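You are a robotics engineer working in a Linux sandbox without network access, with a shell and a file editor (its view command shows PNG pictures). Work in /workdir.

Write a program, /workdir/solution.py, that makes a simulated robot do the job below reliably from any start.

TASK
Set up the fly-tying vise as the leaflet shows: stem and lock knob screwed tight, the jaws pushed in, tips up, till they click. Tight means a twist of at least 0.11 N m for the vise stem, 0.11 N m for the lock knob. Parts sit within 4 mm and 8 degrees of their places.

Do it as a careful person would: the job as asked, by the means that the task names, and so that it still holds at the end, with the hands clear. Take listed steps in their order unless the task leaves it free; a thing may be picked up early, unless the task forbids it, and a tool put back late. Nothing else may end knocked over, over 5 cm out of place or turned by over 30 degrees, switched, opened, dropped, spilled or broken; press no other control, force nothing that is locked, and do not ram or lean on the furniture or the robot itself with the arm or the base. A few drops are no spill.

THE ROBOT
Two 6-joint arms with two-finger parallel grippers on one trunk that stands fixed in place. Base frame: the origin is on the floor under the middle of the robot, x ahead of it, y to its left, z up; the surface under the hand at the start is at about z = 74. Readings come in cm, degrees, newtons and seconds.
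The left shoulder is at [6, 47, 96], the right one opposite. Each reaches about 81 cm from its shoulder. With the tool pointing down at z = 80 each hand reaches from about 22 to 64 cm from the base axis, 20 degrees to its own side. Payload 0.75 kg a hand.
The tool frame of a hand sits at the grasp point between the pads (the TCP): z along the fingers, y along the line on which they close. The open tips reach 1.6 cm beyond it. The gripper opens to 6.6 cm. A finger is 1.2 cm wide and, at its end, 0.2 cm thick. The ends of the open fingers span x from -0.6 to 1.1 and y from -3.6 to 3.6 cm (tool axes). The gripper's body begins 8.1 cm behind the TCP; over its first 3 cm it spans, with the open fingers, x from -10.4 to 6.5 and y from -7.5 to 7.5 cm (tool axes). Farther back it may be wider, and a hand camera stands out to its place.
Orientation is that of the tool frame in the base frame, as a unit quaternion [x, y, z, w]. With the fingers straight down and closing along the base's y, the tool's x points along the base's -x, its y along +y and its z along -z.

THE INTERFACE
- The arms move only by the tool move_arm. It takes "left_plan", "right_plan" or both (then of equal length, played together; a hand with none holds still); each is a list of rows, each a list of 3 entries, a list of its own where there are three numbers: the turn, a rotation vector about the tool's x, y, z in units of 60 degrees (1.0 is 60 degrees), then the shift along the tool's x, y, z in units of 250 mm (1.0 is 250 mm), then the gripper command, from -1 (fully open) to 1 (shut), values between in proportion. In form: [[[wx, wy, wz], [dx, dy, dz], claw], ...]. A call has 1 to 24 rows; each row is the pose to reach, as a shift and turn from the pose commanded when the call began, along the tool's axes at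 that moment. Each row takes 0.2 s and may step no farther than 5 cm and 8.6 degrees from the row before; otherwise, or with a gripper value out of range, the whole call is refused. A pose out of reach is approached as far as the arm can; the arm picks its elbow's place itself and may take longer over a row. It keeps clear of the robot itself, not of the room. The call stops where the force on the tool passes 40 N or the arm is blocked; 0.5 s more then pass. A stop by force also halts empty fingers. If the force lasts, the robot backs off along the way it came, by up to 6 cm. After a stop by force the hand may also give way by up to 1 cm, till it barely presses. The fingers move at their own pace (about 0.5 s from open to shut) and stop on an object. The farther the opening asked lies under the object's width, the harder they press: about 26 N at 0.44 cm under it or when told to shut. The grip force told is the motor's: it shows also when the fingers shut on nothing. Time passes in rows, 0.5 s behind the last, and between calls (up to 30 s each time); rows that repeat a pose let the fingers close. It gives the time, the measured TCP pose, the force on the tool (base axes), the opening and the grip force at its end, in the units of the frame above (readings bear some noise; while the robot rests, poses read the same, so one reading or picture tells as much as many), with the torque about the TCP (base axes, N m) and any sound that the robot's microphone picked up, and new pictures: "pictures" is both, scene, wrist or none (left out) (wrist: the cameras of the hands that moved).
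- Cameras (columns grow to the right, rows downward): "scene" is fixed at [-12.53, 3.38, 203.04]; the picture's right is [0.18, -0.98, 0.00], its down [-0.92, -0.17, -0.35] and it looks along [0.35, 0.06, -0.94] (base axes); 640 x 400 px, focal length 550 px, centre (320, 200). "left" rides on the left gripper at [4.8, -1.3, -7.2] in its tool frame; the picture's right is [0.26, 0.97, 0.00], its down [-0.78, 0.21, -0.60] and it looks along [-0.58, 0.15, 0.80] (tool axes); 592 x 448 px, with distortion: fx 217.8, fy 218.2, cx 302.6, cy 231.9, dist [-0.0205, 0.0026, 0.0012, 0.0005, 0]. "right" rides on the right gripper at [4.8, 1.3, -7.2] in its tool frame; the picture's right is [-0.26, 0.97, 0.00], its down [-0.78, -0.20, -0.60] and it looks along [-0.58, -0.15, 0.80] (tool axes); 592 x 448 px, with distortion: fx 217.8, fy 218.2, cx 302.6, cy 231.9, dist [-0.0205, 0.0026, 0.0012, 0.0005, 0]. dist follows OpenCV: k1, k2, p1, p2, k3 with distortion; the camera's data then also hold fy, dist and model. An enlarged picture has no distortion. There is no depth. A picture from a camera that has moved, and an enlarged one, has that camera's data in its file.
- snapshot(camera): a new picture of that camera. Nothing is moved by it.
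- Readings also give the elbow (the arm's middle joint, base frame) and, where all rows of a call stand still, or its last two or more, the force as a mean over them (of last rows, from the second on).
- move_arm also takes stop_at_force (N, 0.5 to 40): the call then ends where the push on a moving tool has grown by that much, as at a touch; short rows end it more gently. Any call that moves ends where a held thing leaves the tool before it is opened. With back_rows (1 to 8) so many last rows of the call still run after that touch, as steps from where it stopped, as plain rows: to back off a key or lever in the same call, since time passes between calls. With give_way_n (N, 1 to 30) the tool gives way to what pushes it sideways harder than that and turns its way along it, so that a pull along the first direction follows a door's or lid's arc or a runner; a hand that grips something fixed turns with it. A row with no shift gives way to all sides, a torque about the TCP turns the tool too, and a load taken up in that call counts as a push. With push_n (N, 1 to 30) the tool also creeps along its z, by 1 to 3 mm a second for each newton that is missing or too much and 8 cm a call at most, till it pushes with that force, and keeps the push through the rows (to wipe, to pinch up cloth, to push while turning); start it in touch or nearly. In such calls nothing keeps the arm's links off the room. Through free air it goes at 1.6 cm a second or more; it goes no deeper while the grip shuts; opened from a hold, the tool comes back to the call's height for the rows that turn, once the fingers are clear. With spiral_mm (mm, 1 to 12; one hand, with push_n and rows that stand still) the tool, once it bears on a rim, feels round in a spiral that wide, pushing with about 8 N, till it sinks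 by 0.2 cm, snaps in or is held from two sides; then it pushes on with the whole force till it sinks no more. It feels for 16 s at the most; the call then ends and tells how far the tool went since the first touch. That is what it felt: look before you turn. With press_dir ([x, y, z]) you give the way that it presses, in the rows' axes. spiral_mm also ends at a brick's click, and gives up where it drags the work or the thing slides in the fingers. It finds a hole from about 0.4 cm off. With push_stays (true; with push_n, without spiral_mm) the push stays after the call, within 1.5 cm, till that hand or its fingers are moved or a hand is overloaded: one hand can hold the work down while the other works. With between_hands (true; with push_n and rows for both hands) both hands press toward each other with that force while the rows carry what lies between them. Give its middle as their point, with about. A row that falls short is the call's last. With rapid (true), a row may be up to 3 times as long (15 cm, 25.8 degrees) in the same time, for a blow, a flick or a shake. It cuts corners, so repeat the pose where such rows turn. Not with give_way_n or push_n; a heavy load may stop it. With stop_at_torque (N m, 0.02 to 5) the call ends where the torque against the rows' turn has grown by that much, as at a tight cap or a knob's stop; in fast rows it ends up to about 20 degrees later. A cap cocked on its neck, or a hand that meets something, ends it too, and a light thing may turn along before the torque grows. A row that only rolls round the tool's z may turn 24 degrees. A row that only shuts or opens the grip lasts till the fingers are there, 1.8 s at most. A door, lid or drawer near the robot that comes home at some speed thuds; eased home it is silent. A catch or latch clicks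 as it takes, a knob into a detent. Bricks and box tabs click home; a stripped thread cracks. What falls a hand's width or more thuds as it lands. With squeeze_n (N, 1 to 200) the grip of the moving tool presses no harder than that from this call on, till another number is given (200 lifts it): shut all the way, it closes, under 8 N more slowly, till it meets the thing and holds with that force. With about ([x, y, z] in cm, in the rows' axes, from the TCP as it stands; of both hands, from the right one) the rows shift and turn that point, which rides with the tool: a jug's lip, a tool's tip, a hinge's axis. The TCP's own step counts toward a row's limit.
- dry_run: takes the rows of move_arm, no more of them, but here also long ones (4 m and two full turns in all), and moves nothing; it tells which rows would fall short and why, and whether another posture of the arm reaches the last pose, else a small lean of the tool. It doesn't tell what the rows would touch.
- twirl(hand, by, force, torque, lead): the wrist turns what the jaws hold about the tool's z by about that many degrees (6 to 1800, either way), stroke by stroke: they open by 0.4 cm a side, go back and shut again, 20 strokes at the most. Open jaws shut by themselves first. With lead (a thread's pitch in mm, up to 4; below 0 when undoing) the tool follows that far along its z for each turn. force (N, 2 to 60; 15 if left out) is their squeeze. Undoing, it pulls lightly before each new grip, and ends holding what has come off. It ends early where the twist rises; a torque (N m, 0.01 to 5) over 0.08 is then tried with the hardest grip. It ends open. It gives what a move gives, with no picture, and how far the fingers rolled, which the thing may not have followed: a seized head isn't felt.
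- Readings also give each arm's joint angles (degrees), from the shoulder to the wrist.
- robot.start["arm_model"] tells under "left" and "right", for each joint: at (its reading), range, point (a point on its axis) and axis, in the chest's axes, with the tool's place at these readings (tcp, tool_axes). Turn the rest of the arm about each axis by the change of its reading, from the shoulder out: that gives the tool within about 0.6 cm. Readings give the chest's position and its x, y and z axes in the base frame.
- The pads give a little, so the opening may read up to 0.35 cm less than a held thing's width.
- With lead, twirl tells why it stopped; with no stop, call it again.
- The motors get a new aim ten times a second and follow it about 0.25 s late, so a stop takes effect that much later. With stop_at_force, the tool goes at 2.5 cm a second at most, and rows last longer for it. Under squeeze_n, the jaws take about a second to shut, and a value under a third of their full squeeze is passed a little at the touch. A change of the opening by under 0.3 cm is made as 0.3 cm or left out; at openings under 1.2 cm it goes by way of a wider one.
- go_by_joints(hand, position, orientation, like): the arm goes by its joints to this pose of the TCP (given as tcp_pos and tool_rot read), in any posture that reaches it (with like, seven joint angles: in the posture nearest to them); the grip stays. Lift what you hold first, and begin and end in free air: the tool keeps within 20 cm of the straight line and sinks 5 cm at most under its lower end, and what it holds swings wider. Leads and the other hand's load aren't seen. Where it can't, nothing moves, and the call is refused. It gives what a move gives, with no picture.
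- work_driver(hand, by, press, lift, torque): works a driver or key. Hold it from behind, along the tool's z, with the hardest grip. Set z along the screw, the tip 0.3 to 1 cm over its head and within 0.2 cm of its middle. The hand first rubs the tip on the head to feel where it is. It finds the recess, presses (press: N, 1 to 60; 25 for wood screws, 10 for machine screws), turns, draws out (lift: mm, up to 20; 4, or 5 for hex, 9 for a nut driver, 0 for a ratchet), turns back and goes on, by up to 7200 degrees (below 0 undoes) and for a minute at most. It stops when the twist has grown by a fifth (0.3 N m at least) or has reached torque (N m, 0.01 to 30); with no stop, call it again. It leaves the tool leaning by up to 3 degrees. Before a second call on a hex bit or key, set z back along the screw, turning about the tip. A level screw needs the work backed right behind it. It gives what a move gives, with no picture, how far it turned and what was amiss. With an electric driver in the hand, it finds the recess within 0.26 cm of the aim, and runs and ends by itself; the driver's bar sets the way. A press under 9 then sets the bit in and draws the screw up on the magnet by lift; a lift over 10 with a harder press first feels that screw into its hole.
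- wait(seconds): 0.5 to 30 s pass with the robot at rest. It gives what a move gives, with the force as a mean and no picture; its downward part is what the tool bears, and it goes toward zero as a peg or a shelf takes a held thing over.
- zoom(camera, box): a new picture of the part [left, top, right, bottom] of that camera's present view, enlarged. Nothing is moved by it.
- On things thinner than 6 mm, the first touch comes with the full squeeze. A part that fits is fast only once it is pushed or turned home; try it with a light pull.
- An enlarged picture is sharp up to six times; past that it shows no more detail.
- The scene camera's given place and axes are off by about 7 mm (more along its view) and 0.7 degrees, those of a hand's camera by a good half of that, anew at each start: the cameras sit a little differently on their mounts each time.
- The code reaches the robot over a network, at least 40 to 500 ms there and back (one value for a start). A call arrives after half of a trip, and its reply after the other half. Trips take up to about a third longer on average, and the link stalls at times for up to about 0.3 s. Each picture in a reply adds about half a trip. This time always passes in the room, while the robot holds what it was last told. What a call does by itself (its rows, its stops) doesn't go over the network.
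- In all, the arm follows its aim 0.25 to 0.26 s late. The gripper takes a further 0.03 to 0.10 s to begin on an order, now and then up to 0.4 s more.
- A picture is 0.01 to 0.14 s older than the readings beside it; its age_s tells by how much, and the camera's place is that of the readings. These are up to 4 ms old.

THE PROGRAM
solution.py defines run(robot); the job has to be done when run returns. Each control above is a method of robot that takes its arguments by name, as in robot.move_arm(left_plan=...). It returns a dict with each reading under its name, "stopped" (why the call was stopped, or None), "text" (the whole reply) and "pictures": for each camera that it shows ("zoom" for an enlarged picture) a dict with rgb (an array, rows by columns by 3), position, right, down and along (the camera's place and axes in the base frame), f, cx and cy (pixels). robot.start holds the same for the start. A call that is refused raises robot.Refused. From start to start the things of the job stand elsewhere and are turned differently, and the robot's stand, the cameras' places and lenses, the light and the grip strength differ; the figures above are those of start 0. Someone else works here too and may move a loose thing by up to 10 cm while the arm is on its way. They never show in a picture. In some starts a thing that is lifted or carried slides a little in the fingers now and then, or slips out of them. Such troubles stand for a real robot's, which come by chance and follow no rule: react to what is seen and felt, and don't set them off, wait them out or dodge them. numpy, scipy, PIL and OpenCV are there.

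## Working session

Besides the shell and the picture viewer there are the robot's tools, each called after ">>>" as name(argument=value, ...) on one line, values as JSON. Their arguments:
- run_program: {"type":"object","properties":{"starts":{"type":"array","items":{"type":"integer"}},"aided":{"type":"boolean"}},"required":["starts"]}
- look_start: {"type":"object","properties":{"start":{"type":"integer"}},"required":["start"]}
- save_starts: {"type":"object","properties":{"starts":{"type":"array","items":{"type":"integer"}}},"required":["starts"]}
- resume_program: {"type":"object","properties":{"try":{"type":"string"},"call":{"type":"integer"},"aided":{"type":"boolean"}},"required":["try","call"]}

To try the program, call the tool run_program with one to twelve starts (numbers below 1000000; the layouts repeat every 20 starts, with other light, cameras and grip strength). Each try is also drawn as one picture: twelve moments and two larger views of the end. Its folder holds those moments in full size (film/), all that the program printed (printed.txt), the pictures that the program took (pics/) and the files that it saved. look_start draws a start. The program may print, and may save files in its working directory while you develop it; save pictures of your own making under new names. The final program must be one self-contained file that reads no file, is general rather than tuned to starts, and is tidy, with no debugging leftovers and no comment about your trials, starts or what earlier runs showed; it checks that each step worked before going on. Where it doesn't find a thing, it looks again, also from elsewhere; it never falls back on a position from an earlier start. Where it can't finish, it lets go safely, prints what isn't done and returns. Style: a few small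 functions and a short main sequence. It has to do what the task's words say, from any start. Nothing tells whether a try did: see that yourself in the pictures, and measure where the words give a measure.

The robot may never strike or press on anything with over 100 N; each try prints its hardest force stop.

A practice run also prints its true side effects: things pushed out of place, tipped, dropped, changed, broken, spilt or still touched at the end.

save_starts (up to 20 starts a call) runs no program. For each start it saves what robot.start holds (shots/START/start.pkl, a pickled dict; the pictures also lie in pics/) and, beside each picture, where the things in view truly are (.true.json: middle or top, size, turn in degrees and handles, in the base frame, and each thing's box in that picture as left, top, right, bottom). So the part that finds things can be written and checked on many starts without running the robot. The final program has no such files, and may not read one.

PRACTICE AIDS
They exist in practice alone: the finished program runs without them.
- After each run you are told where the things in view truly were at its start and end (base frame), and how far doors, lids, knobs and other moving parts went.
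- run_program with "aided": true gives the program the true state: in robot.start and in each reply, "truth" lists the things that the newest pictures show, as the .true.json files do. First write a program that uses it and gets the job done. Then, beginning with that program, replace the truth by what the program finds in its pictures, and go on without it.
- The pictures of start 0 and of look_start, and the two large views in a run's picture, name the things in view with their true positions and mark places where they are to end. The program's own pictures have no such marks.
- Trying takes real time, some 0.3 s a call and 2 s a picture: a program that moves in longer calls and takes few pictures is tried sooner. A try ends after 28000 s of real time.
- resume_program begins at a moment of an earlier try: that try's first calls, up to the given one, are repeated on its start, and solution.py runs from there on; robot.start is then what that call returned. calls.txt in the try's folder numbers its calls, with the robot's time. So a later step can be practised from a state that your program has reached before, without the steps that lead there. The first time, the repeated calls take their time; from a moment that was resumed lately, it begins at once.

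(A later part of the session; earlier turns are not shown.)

```bash
cd /workdir; wc -l src/*; cat src/job.py
```

```text
  271 src/arm.py
   59 src/base0.py
   91 src/est.py
  128 src/find.py
  160 src/geo.py
   19 src/head.py
  645 src/job.py
   76 src/kin.py
   22 src/kin0.py
   87 src/pic.py
  141 src/plan.py
   67 src/shapes.py
  203 src/world.py
 1969 total
# ---------------------------------------------------------------- looking about

OUTLOOKS = {"left": [(38, 15), (53, 15), (55, 38), (39, 42)], "right": [(38, -18), (52, -15), (51, 4), (37, 0)]}


def nearer(arms, spot):
    return min(arms, key=lambda arm: norm(spot - shoulder(arm.side)))


def survey(arms, wanted, outlooks=None):
    """Photographs the table from above, from new places each time, until the wanted things are found."""
    world = arms[0].world
    rounds = [{side: np.add(spots, by) for side, spots in OUTLOOKS.items()} for by in ((0, 0), (-5, 6), (5, -6))]
    for spots in [outlooks] * bool(outlooks) + rounds:
        pictures = []
        for arm in arms:
            for spot in spots.get(arm.side, ()):
                arm.other.travel(PARKED)
                if arm.face(np.r_[spot, TABLE_HEIGHT], 36):
                    pictures.append(arm.wide_picture())
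                    world.keep(pictures[-1], f"view {len(pictures)}")
        if world.knows("pedestal"):
            arms[0].travel(PARKED)
            watch(arms[1], apply(world.pose("pedestal"), 12 * Z), 32)
            pictures.append(arms[1].wide_picture())
        take_stock(world, pictures, wanted[-1] if world.knows("pedestal") else None)
        if all(map(world.knows, wanted)):
            return
    raise Trouble("not found: " + ", ".join(name for name in wanted if not world.knows(name)))


def watch(arm, spot, distance=24, tilts=(70, 60, 80, 50, 40, 20)):
    """Has the free hand look at a spot from the side, across the other camera's line of sight."""
    world = arm.world
    sight = unit(spot - world.pose(arm.other.side + " camera")[:3, 3])
    ring, azimuths = spot + circle(1.6, 0, sides=6), heading(spot - shoulder(arm.side)) + np.arange(-60, 61, 15)
    others = world.obstacles([arm.side, "stem", "table"]).values()

    def dislike(eye):
        blockers = [(frame(-eye[:3]) @ pose, solids) for pose, solids in others]
        covered = hidden(np.vstack([spot, ring]) - eye[:3], blockers)
        return 1.5 * (unit(spot - eye[:3]) @ sight) ** 2 + 1.5 * covered[0] + covered[1:].mean()

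    return arm.face(spot, distance, tilts, azimuths, dislike)


def read_square(arm, yaws):
    """Looks closely at the stem's square to learn which of some turns it is near, and how near."""
    world = arm.world
    top = apply(world.pose("stem"), 15.8 * Z)
    arm.other.park()
    watch(arm, top, 19, (50, 40, 60, 30, 15))
    if not arm.look("stem", at=top, margin=3):
        raise Trouble("the stem is not where it was")
    trials = []
    for yaw in yaws:
        trial = world.fork()
        trial.value["stem"] = world.value["stem"] @ turn(Z, yaw)
        trial.loosen("stem", doubt(0.02, 0, 0.02, 6), own_axes=True)
        trials.append((trial.fit(arm.latest, "stem") or 1, trial))
    log('square', [(round(float(m), 2), round(wrap(heading(t.pose('stem')[:3, 0]), 90))) for m, t in trials], truth('stem'))  #dev
    world.__dict__ = min(trials, key=lambda trial: trial[0])[1].__dict__


def place_of(world, name, short=0.0):
    """Where a part is to be set, or that far short of it, turned about its axis no more than it has to be."""
    goal, pose = seat(world, name) @ frame(-PLACES[name][1] * short), world.pose(name)
    yaw = heading((inv(goal) @ aligning(pose[:3, 2], goal[:3, 2]) @ pose)[:3, 0])
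    return goal @ turn(Z, yaw - wrap(yaw, PERIODS.get(name, 360)))


def miss(world, name):
    """How far a part is off its place, along and about the axes of that place, in cm and degrees."""
    return offset(np.eye(4), inv(place_of(world, name)) @ world.pose(name)) * np.repeat([1, 180 / np.pi], 3)


def sunk(world, name):
    """How deep a part is in its seat, or minus one if it is beside it."""
    (_, way, run), off = PLACES[name], miss(world, name)[:3]
    return off @ way + run if norm(np.cross(off, way)) < 0.3 + 0.03 * run else -1


# ---------------------------------------------------------------- taking and laying down

def approach(arm, name, grasp):
    """Brings the open hand round a part, looking on the way."""
    world = arm.world
    arm.other.park()
    arm.open_for(handle_at(name, grasp).width)
    arm.travel(world.pose(name) @ grasp @ shift(z=-7))
    for back in 3, 0:
        if not arm.look(name) and not (world.parent[name] == "pedestal" and arm.look("pedestal")):
            raise Trouble("the " + name + " is not where it was")
        buried = world.pose("table")[2, 3] - apply(world.pose(name), CORNERS[name])[:, 2].min()
        world.value[name] = shift(z=max(buried - 0.1, 0)) @ world.value[name]
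        arm.slide(world.pose(name) @ grasp @ shift(z=-back))
    arm.settle(world.pose(name) @ grasp, 0.25)


def grip(arm, name, grasp):
    """Brings the hand round a part and shuts it."""
    approach(arm, name, grasp)
    arm.set_gap(0)
    arm.rest()
    log('grip', name, arm.gap, (inv(arm.pose) @ arm.world.pose(name))[:3, 3])  #dev
    if not arm.holds():
        raise Trouble("the grip on the " + name + " missed")


def centre_in_hand(arm, name, handle):
    """Takes it that a part which has just been gripped lies squarely between the fingers."""
    pose = inv(arm.pose) @ arm.world.pose(name)
    held = pose @ handle.pose
    across = held[:3, :3] @ (held[1, :3] * (Y if handle.flat else X + Y))
    pose = frame(held[:3, 3] * (X + Z)) @ aligning(across, Y) @ frame(-held[:3, 3]) @ pose
    spread = np.r_[0.15, 0.07, 0.15, np.radians([1.2, 3, 1.2])]
    arm.world.put(name, arm.pose @ pose, spread, arm.side, (arm.pose @ held)[:3, 3])


def take(arms, name, goals):
    """Grips a part with the hand that can best bring it to one of the goals. Gives that arm, or None."""
    world = arms[0].world
    ends = [world.pose(name) @ flip for flip in [np.eye(4), shift(z=6.5) @ UPSIDE_DOWN][:1 + (name == "sleeve")]]
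    plans = [(*choose(arm, name, pose, *goals), arm, pose) for arm in arms for pose in ends]
    cost, grasp, _, arm, pose = min(plans, key=lambda plan: plan[0])
    if grasp is None:
        return None
    log('plan', name, arm.side, '%.2f' % cost, grasp[:3, 3], 'tilt %.0f' % (angle(-grasp[:3, 2], Z) * np.sign(-grasp[2, 0])))  #dev
    if pose is not ends[0]:
        world.put(name, pose, doubt(0.4, 3), world.parent[name])
    grip(arm, name, grasp)
    centre_in_hand(arm, name, handle_at(name, grasp))
    return arm


def fetch(arms, name):
    """Takes up a part for the vise; if no hand can bring it there at once, it is first laid down more handily."""
    world = arms[0].world
    if name == "stem":
        read_square(nearer(arms, world.pose(name)[:3, 3]), range(0, 90, 15))
    arm = direct = take(arms, name, goals_for(world, name))
    if not direct:
        places = spare_places(arms, name)
        arm = take(arms, name, places)
    if not arm:
        raise Trouble("there is no way to take the " + name)
    arm.slide(shift(z=3) @ arm.pose)
    arm.look(name)
    if not direct:
        lay_aside(arm, name, places)


def hand_for(arm, name, goal):
    """The tool pose that brings a held part to a goal."""
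    return goal @ inv(arm.world.value[name])


def let_go(arm, name, parent, spread):
    world = arm.world
    world.attach(name, parent)
    arm.open_for(arm.width)
    arm.rest()
    world.loosen(name, spread)
    arm.slide(arm.pose @ shift(z=-6))


def lay_aside(arm, name, places):
    """Lays a held part down in one of some spare places."""
    for lift in 0, 0.5, 1.2, 2.5:
        goal = choose(arm, name, None, shift(z=lift) @ places[0], *places[1:])[2]
        if goal is not None:
            break
    else:
        raise Trouble("there is no place to lay the " + name + " down")
    log('aside', name, err(np.eye(4), goal))  #dev
    arm.other.travel(PARKED)
    arm.travel(hand_for(arm, name, shift(z=3) @ goal))
    arm.look(name)
    arm.slide(hand_for(arm, name, shift(z=-0.3) @ goal), 4)
    let_go(arm, name, "table", doubt(0.2, 4, 0.2 + lift / 2, 4))
    if not arm.look(name):
        raise Trouble("the " + name + " has rolled away")


def draw_near(arm):
    """Slides the pedestal towards the arm if the hand could not stand upright over the top of the stem."""
    world, start = arm.world, arm.world.pose("pedestal")
    out = (start[:3, 3] - shoulder(arm.side)) * [1, 1, 0]
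    if norm(out) < FARTHEST:
        return
    pull = unit(out) * (FARTHEST - 0.7) - out
    grasp = choose(arm, "pedestal", start, *between(start, frame(pull) @ start))[1]
    if grasp is None:
        raise Trouble("the pedestal is out of reach")
    grip(arm, "pedestal", grasp)
    begin = aim = arm.pose
    for _ in range(3):
        left = (pull - offset(begin, arm.pose)[:3]) * [1, 1, 0]
        if norm(left) > 0.4:
            arm.slide(frame(left) @ aim, 4, aim)
            aim = frame(left) @ aim
    arm.slide(arm.pose, 4, aim)
    moved = offset(begin, arm.pose)[:3] * [1, 1, 0]
    arm.open_for(arm.width)
    arm.rest()
    world.put("pedestal", frame(moved) @ world.pose("pedestal"), doubt(0.3, 0, 0, 8))
    arm.slide(arm.pose @ shift(z=-7))
    if not arm.look("pedestal"):
        raise Trouble("the pedestal is not where it was drawn")
    log('pulled', pull, moved, true_rel())  #dev


# ---------------------------------------------------------------- setting parts on the vise

def inspect(arm, name):
    """Both cameras look closely at where a held part meets the vise. Tells whether either saw the part."""
    world = arm.world
    for looker in arm, arm.other:
        world.loosen(looker.side, doubt(0.08, 0.1))
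    world.loosen(name, doubt(0.04, 0.3))
    world.loosen("pedestal", doubt(0.08, 0, 0, 0.5))
    return any([looker.look(name, MATES[name], at=world.pose(name)[:3, 3], margin=4) for looker in (arm, arm.other)])


def mate(arm, name):
    """Pecks with a held part at the mouth of its seat until it has gone in."""
    world, (trim, cast), (_, way, run) = arm.world, np.zeros((2, 3)), PLACES[name]
    enough, level = min(0.6 * run, 0.45), int(way[2] == 0)

    def goal(depth, lift=0.0):
        aside = frame(place_of(world, name)[:3, :3] @ (trim + cast) + lift * Z)
        return hand_for(arm, name, aside @ place_of(world, name, run - depth))

    def push(depths, lifts, shakes, newtons):
        forces = np.outer(np.minimum(newtons, 4 if level else 7), place_of(world, name)[:3, :3] @ way)
        arm.creep(list(map(goal, depths, lifts)), shakes, forces)
        inspect(arm, name)
        log('peck', name, miss(world, name), 'sunk %.2f' % sunk(world, name), 'trim', trim, LAST[arm.side + '_contact_force'], true_rel(name))  #dev
        return sunk(world, name)

    for pecks in range(8):
        arm.slide(goal(-0.9), 5)
        if not inspect(arm, name):
            raise Trouble("the " + name + " is not in the hand")
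        log('backed', name, miss(world, name), arm.force)  #dev
        if pecks and name in THREADS and sunk(world, name) > -0.1:
            # It no longer lifts off, so the thread has caught.
            return arm.ease()
        arm.settle(goal(-0.9), 0.6)
        depth = push(np.minimum(np.arange(14) * 0.15 - 1, 0.25), np.zeros(14),
                     np.r_[np.linspace(2.6, 0.7, 6), 0, [1.2] * 6, 0], np.clip(np.arange(14) * 1.5 - 12, 0, 4))
        if -0.5 < depth < enough:
            lifts = level * np.array([1, 2, 3, 2, 1, 0, -1, -2, -1, 0, 0]) * 0.12 * -np.sign(miss(world, name)[2])
            depth = push([0.3] * 11, lifts, [2] * 10 + [0], np.linspace(4, 7, 11))
        if depth > enough:
            return
        # If it was seen to be right over the mouth and still stayed out, the sight is doubted and the aim cast about.
        off = miss(world, name)[:3] * (way == 0) - cast
        trim -= 0.35 * np.clip(off, -0.6, 0.6)
        cast = 0.3 * np.roll([np.cos(2.4 * pecks), np.sin(2.4 * pecks), 0], level) * (pecks > 1 and norm(off) < 0.25)
        world.loosen(name, 0.5 * STRAYS["hand"] * cast.any())
    raise Trouble("the " + name + " does not go in")


def wiggle(arm, name, goal):
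    """Frees a part that has caught on a shoulder of the stem, by turning it to and fro under a light push."""
    arm.creep([arm.pose] * 2, np.zeros(2))
    inspect(arm, name)
    here = shift(z=(arm.world.pose(name) - goal)[2, 3]) @ goal
    yaws = np.r_[0, 0, 3, 6, 2, -2, -6, -3, 2, 5, 0, -4, 0, 0]
    arm.creep([hand_for(arm, name, here @ turn(Z, yaw)) for yaw in yaws], np.r_[np.full(13, 2.2), 0],
              np.outer(np.minimum(np.arange(14), 6), -Z))
    log('wiggle', name, miss(arm.world, name), arm.force, true_rel(name))  #dev


def guide(arm, name, goal):
    """Takes a held part down the stem to a goal, slowly past the shoulders, with a slight shake."""
    world, catches = arm.world, 0
    while catches < 4:
        start, stride = world.pose(name), 0.9 if sunk(world, name) < 3.6 else 7
        drop = (start - goal)[2, 3]
        end = shift(z=max(drop - stride, 0)) @ goal
        shares = np.r_[np.linspace(0, 1, min(int(distance(start, end) / 0.4) + 3, 22)), 1, 1]
        arm.creep([hand_for(arm, name, nudge(start, s * offset(start, end))) for s in shares],
                  np.r_[np.full(len(shares) - 1, 1.2), 0])
        log('guide', name, miss(world, name), arm.force)  #dev
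        if drop < stride:
            return
        if (start - world.pose(name))[2, 3] < 0.3 * stride:
            catches += 1
            wiggle(arm, name, goal)
    raise Trouble("the " + name + " catches on the stem")


def amiss(world, name, slack=1.0):
    off = miss(world, name)
    return off[2] > 0.3 * slack or abs(off[5]) > SWIVELS.get(name, 6) * slack


def lay(arm, name, short=0.0):
    """Takes a part down the stem to its place, or that far short of it, sets it right by sight and lets go."""
    world = arm.world
    guide(arm, name, place_of(world, name, short or -0.3))
    watch(arm.other, place_of(world, name, short + 1)[:3, 3])
    for _ in range(0 if short else 4):
        off = miss(world, name)
        world.put(name, place_of(world, name, off[2]) @ turn(Z, off[5]), doubt(0.03, 1, 0.15, 2), "pedestal")
        world.loosen("pedestal", doubt(0.1, 0, 0, 1))
        for looker in arm.other, arm:
            looker.look(name, "pedestal")
        world.attach(name, arm.side)
        log('lay', name, miss(world, name), LAST[arm.side + '_contact_force'], true_rel(name))  #dev
        if not amiss(world, name, 0.5):
            break
        guide(arm, name, place_of(world, name, -0.5))
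    let_go(arm, name, "pedestal", doubt(0.1, 2, 1 if short else 0.2, 2))
    if not any([looker.look(name, "pedestal") for looker in (arm.other, arm)]):
        raise Trouble("the " + name + " has not stayed where it was laid")
    log('laid', name, miss(world, name), true_rel(name))  #dev


def steady(arm):
    """Grips the vise by the sleeve on its stem."""
    pose = arm.world.pose("sleeve")
    grasp = choose(arm, "sleeve", pose, *between(pose, pose))[1]
    if grasp is None:
        raise Trouble("the vise cannot be steadied")
    log('steady', arm.side, grasp[:3, 3], 'tilt %.0f' % (angle(-grasp[:3, 2], Z) * np.sign(-grasp[2, 0])))  #dev
    grip(arm, "sleeve", grasp)


def click(arm):
    """Pushes the held jaws home, harder and harder, while the other hand holds against that."""
    world, holder, (_, way, run) = arm.world, arm.other, PLACES["jaws"]
    inward = place_of(world, "jaws")[:3, :3] @ way
    for _ in range(5):
        left = run - sunk(world, "jaws")
        if 0.35 < left < run:
            arm.creep([hand_for(arm, "jaws", place_of(world, "jaws", max(left - 0.5, 0)))] * 8, [1.5] * 7 + [0], 3 * inward)
            inspect(arm, "jaws")
            log('slide', miss(world, 'jaws'), arm.force, true_rel('jaws'))  #dev
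    steady(holder)
    checkpoint([arm, holder][::-HANDED[arm.side]], 'steadied')  #dev
    poses = {holder: holder.pose, arm: arm.pose}

    def press(newtons, jolt=1.1):
        push = arm.bearable(newtons * inward, 6.3 + 0.075 * newtons)
        against = holder.bearable(-push * (1.1 if norm(push) > newtons - 1 else jolt), 6.5) - min(2 * newtons, 11) * Z
        heard = holder.creep([poses[holder]] * 3, np.zeros(3), against)["text"]
        heard += arm.creep([poses[arm]] * 5, [1.5] * 4 + [0], push)["text"]
        log('press', newtons, push, arm.force, '|', against, holder.force, '|', err(poses[arm], arm.pose), err(poses[holder], holder.pose), true_rel('jaws'))  #dev
        return "snap" in heard

    for newtons, jolt in zip([4, 8, 11, *range(13, 28)], itertools.cycle([0.7, 1.3])):
        if press(newtons, jolt):
            world.fastened.add("jaws")
            break
    for newtons in [*range(newtons - 4, 0, -4), 0]:
        press(newtons)
    let_go(holder, "sleeve", "pedestal", doubt(0.02, 0.5, 0.1, 4))
    let_go(arm, "jaws", "pedestal", doubt(0.2, 2))
    world.loosen("pedestal", doubt(0.3, 0, 0, 3))
    if "jaws" not in world.fastened:
        raise Trouble("the jaws do not click")


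def set_in(arm, name):
    """Carries a held part to the vise and sets it on."""
    world, (_, way, run) = arm.world, PLACES[name]
    goal = choose(arm, name, None, *goals_for(world, name))[2]
    if goal is None:
        raise Trouble("the " + name + " lies badly in the hand")
    short = round(-way @ (inv(seat(world, name)) @ goal)[:3, 3], 1)
    arm.travel(hand_for(arm, name, goal @ frame(way * (short - run - 2.5))))
    if name == "stem":
        read_square(arm.other, [-7, 0, 7])
    watch(arm.other, place_of(world, name, run + 0.4)[:3, 3])
    for looker in arm.other, arm:
        looker.look(*dict.fromkeys([name, MATES[name], "pedestal"]))
    mate(arm, name)
    checkpoint([arm, arm.other][::-HANDED[arm.side]], name + '_in')  #dev
    if name in THREADS:
        world.turned[name] = 0
        arm.rest()
        arm.slide(arm.pose)
        let_go(arm, name, "pedestal", doubt(0.05, 1, 0.1, 4))
    elif name == "jaws":
        click(arm)
    else:
        lay(arm, name, short)


# ---------------------------------------------------------------- screwing

# For each threaded part: the heights of the hand and of the tight part over the table, its width, lead and travel,
# and the number of small steps by which it is turned on once it resists.
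THREADS = {"stem": (19.0, 1.8, 0.8, 0.125, 0.5, 5), "knob": (20.85, 18.55, 2.38, 0.1, 0.6, 12)}
FARTHEST = 55.2


def straddle(arm, name):
    """Brings the open hand down over a threaded part that sits in its place. Gives the pose to turn it in."""
    world, (height, _, width, *_), guide_part = arm.world, THREADS[name], "head" if name == "knob" else name

    def spot(below=0):
        return apply(world.pose(guide_part), (height - below - world.value[guide_part][2, 3]) * Z)

    def grasp():
        options = spun(frame(spot()) @ pointing(heading(world.pose(guide_part)[:3, 0]), 0), range(0, 360, 90))
        return options[np.abs(arm.joints_for(options)[:, 5]).argmin()]

    arm.travel(PARKED)
    if name == "stem" and world.turned[name]:
        read_square(arm.other, range(0, 90, 15))
    watch(arm.other, spot(1))
    if not arm.other.look(*dict.fromkeys([name, guide_part]), at=spot(1), margin=3):
        raise Trouble("the " + name + " has not stayed in its seat")
    arm.other.park()
    arm.open_for(width)
    arm.travel(grasp() @ shift(z=-3.5))
    for back in 2, 0:
        arm.look(guide_part, "pedestal", at=spot(2), margin=5)
        arm.settle(grasp() @ shift(z=-back))
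    log('straddle', err(grasp(), arm.pose), miss(world, name), true_rel(name))  #dev
    return grasp()


def square_yaw(arm):
    """How far the square that the hand is tightening has yet to turn to face along the pedestal."""
    return wrap(heading((inv(arm.world.pose("pedestal")) @ arm.pose)[:3, 1]) + 3, 90)


def regrip(arm, grasp, squeeze):
    """Lets go of a threaded part, turns the hand back by whole quarters, and grips again."""
    arm.open_for(arm.width)
    arm.relax()
    arm.roll(-((HANDED[arm.side] * arm.aim[5] + 125) // 90 * 90))
    arm.settle(grasp @ turn(Z, heading((inv(grasp) @ arm.pose)[:3, 0])), 0.25)
    arm.relax()
    arm.set_gap(0, squeeze)


def turn_on(arm, name, grasp, degrees):
    """Turns a gripped part as far as asked or as the wrist allows, and gives the twist felt.

    The grasp is kept over the part by where the shut fingers have drawn the hand before and after the turn."""
    def recentre():
        grasp[:3, 3] = apply(arm.pose, np.clip((inv(arm.pose) @ grasp)[:3, 3], [-0.25, 0, -9], [0.25, 0, 9]))

    if not -0.35 < arm.gap - arm.width < 0.25:
        raise Trouble("the grip on the " + name + " has slipped")
    recentre()
    degrees = min(degrees, 165 - HANDED[arm.side] * arm.aim[5])
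    arm.world.turned[name] += degrees
    twist = arm.roll(degrees)
    recentre()
    log('turn %.0f twist %.2f lag %.1f gap %.2f z %.2f' % (arm.world.turned[name], twist, (arm.aim - arm.joints)[5], arm.gap, arm.pose[2, 3]), grasp[:3, 3], (inv(arm.pose) @ grasp)[:1, 3], truth(name), truth('pedestal'))  #dev
    return twist


def run_down(arm, name, grasp):
    """Spins a part down its thread in a light grip, which slips if the part comes tight early."""
    world, (*_, lead, travel, _) = arm.world, THREADS[name]
    if name == "stem" and not world.turned[name]:
        arm.set_gap(0)
        if arm.roll(-6) > -0.11:
            # The thread has yet to catch, so the square can still be set to end up facing along the pedestal.
            arm.roll(-((13 - square_yaw(arm)) % 90))
    with contextlib.suppress(Trouble):
        while (free := 360 * travel / lead - 70 - world.turned[name]) > 10:
            regrip(arm, grasp, 9)
            turn_on(arm, name, grasp, free)


def tighten(arm, name, grasp):
    """Turns a part home, in the end with a firm grip and in short steps, until the twist is well over what is asked."""
    arm.relax()
    idle, twists = np.median([arm.roll(degrees) for degrees in (-30, 10, 10, 10)][1:]), np.zeros(1)
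    log('idle %.2f' % idle)  #dev
    run_down(arm, name, grasp)
    for steps in range(170):
        if not steps or HANDED[arm.side] * arm.aim[5] > 150:
            regrip(arm, grasp, 200)
        twists = np.r_[twists, turn_on(arm, name, grasp, 14 if twists[-1] < 0.07 else 4) - idle]
        wanted = 0.21 if name == "stem" and square_yaw(arm) > 4 else 0.17
        if twists[-2:].mean() > wanted or twists[-THREADS[name][-1]:].min() > 0.1:
            arm.open_for(arm.width)
            return arm.rest()
    raise Trouble("the " + name + " does not come tight")


def screw(arm, name):
    """Screws a part tight. If it came tight early, it has to be seen to be down."""
    world, (height, home, _, lead, travel, *_) = arm.world, THREADS[name]
    tighten(arm, name, straddle(arm, name))
    early = world.turned[name] < 330 * travel / lead
    pose = world.pose("pedestal") @ shift(z=home) @ turn(Z, square_yaw(arm))
    log('hand yaw %.1f' % square_yaw(arm))  #dev
    world.put(name, pose, doubt(0.02, 0.1, 0.3 if early else 0.03, 4), "pedestal")
    world.loosen("pedestal", doubt(0.3, 0, 0, 3))
    arm.slide(shift(z=3) @ arm.pose)
    arm.look("pedestal", "stem")
    arm.travel(PARKED)
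    top = apply(world.pose("pedestal"), (height - 1) * Z)
    watch(arm.other, top)
    arm.other.look("pedestal", "stem")
    seen = arm.other.look(name, at=top, margin=3)
    log('tight', name, early, seen, rel(world, name), true_rel(name, 'head', 'dish', 'cradle'))  #dev
    if not early or seen and world.value[name][2, 3] < home + 0.3:
        world.fastened.add(name)


# ---------------------------------------------------------------- the job

def free_hands(arms, name):
    """Lets go safely of whatever is held, and backs both hands away."""
    world = arms[0].world
    for arm in arms:
        arm.ease()
    for arm in sorted(arms, key=lambda arm: world.parent.get(name) == arm.side):
        if world.parent.get(name) == arm.side and arm.holds():
            if sunk(world, name) > 0.3:
                let_go(arm, name, "pedestal", STRAYS["pedestal"])
            else:
                arm.slide(frame(world.pose("pedestal")[:3, :3] @ PLACES[name][1] * -2) @ arm.pose)
                lay_aside(arm, name, spare_places(arms, name))
        elif arm.clearance(arm.joints[None]) < 2.5:
            arm.set_gap(max(arm.gap + 0.8, arm.width + SPREAD))
            arm.slide(arm.pose @ shift(z=-5))


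def examine(arms, *names):
    """Looks from above and aslant, if need be from several places, how parts sit on the vise. Tells whether all do."""
    world = arms[0].world
    for (above, aslant), spot in (arms, [3, -3, 12]), (arms[::-1], [2, 0, 12]), (arms, [-2, 3, 12]):
        middle = apply(world.pose("pedestal"), spot)
        aslant.park()
        above.face(middle, 31)
        watch(aslant, middle, 31, (42, 50, 34, 60))
        world.loosen("pedestal", doubt(0.2, 0, 0, 2))
        seen = [arm.look("pedestal", "stem", at=middle, margin=13) for arm in arms]
        if any(seen) and all([discover(world, [arm.latest for arm in arms], name, [trials_on_vise]) for name in names]):
            return True
    return False


def recover(arms, name):
    """After some trouble, frees the hands and finds out anew where the part and the things round it are."""
    world, outlooks = arms[0].world, None
    free_hands(arms, name)
    if world.knows(name) and world.knows(HOSTS[name]) and world.parent[name] != "table" and norm(miss(world, name)[:2]) < 4:
        world.attach(name, "pedestal")
        if name in world.fastened or examine(arms, name):
            return
    if world.knows(name):
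        spot = world.pose(name)[:3, 3]
        outlooks = {nearer(arms, spot).side: [spot[:2] + [0, 5], spot[:2] - [0, 5]]}
    world.parent.pop(name, None)
    survey(arms, ["pedestal", name], outlooks)


def advance(arms, name):
    """Takes the next step for a part, by where it is now. Tells whether it is done."""
    world, where = arms[0].world, arms[0].world.parent[name]
    if where == "pedestal" and (name in world.fastened or name not in (*THREADS, "jaws") and not amiss(world, name)):
        return True
    if where == "table":
        if name == "stem":
            draw_near(arms[0])
        fetch(arms, name)
    elif where in HANDED:
        set_in(arms[where == "right"], name)
    elif name in THREADS:
        screw(arms[0], name)
    else:
        arm = take(arms, name, between(world.pose(name), place_of(world, name)))
        if not arm:
            raise Trouble("the " + name + " cannot be reached to set it right")
        if name == "jaws":
            click(arm)
        else:
            lay(arm, name)
    return False


def install(arms, name):
    """Works on a part until it is done, and goes on after troubles."""
    world, troubles = arms[0].world, []
    world.placed.discard(name)
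    for _ in range(30):
        try:
            if troubles[-1:] == [True] or not all(map(world.knows, ("pedestal", name))):
                recover(arms, name)
            troubles.append(False)
            checkpoint(arms, '%s_%d' % (name, len(troubles)))  #dev
            if advance(arms, name):
                if name == "head":
                    world.put(name, seat(world, name) @ turn(Z, miss(world, name)[5]), doubt(0.03, 0.3, 0.05, 2), "pedestal")
                return world.placed.add(name)
        except Trouble as trouble:
            log('TROUBLE', trouble); print('TROUBLE', trouble)  #dev
            troubles.append(True)
            if sum(troubles) > 7:
                raise
    raise Trouble("the " + name + " keeps ending up amiss")


def review(arms):
    """Looks whether the parts that turn freely on the stem still point the right way, and sets them right."""
    for _ in range(5):
        try:
            seen = examine(arms, *SWIVELS)
        except Trouble as trouble:
            log('TROUBLE', trouble); print('TROUBLE', trouble)  #dev
            free_hands(arms, "cradle")
            continue
        log('review', seen, [miss(arms[0].world, name) for name in SWIVELS], true_rel(*SWIVELS))  #dev
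        wrong = [name for name in SWIVELS if amiss(arms[0].world, name)]
        if seen and not wrong:
            return
        for name in wrong:
            install(arms, name)
    raise Trouble("the dish and the cradle are not seen to point the right way")


def run(robot):
    world = World()
    arms = [Arm(robot, world, side) for side in HANDED]
    arms[0].other, arms[1].other = arms[::-1]
    with contextlib.suppress(Trouble):
        survey(arms, list(RESTS))
    to_do = list(PLACES)
    try:
        for name in PLACES:
            install(arms, name)
            to_do.remove(name)
        review(arms)
    except Trouble as trouble:
        print(f"Stopped: {trouble}. Not done: {', '.join(to_do) or 'setting the dish and the cradle straight'}.")
        with contextlib.suppress(Trouble):
            free_hands(arms, (to_do or ["cradle"])[0])
    for arm in arms:
        with contextlib.suppress(Trouble):
            arm.park()
    log('END', true_rel(*PLACES))  #dev
```

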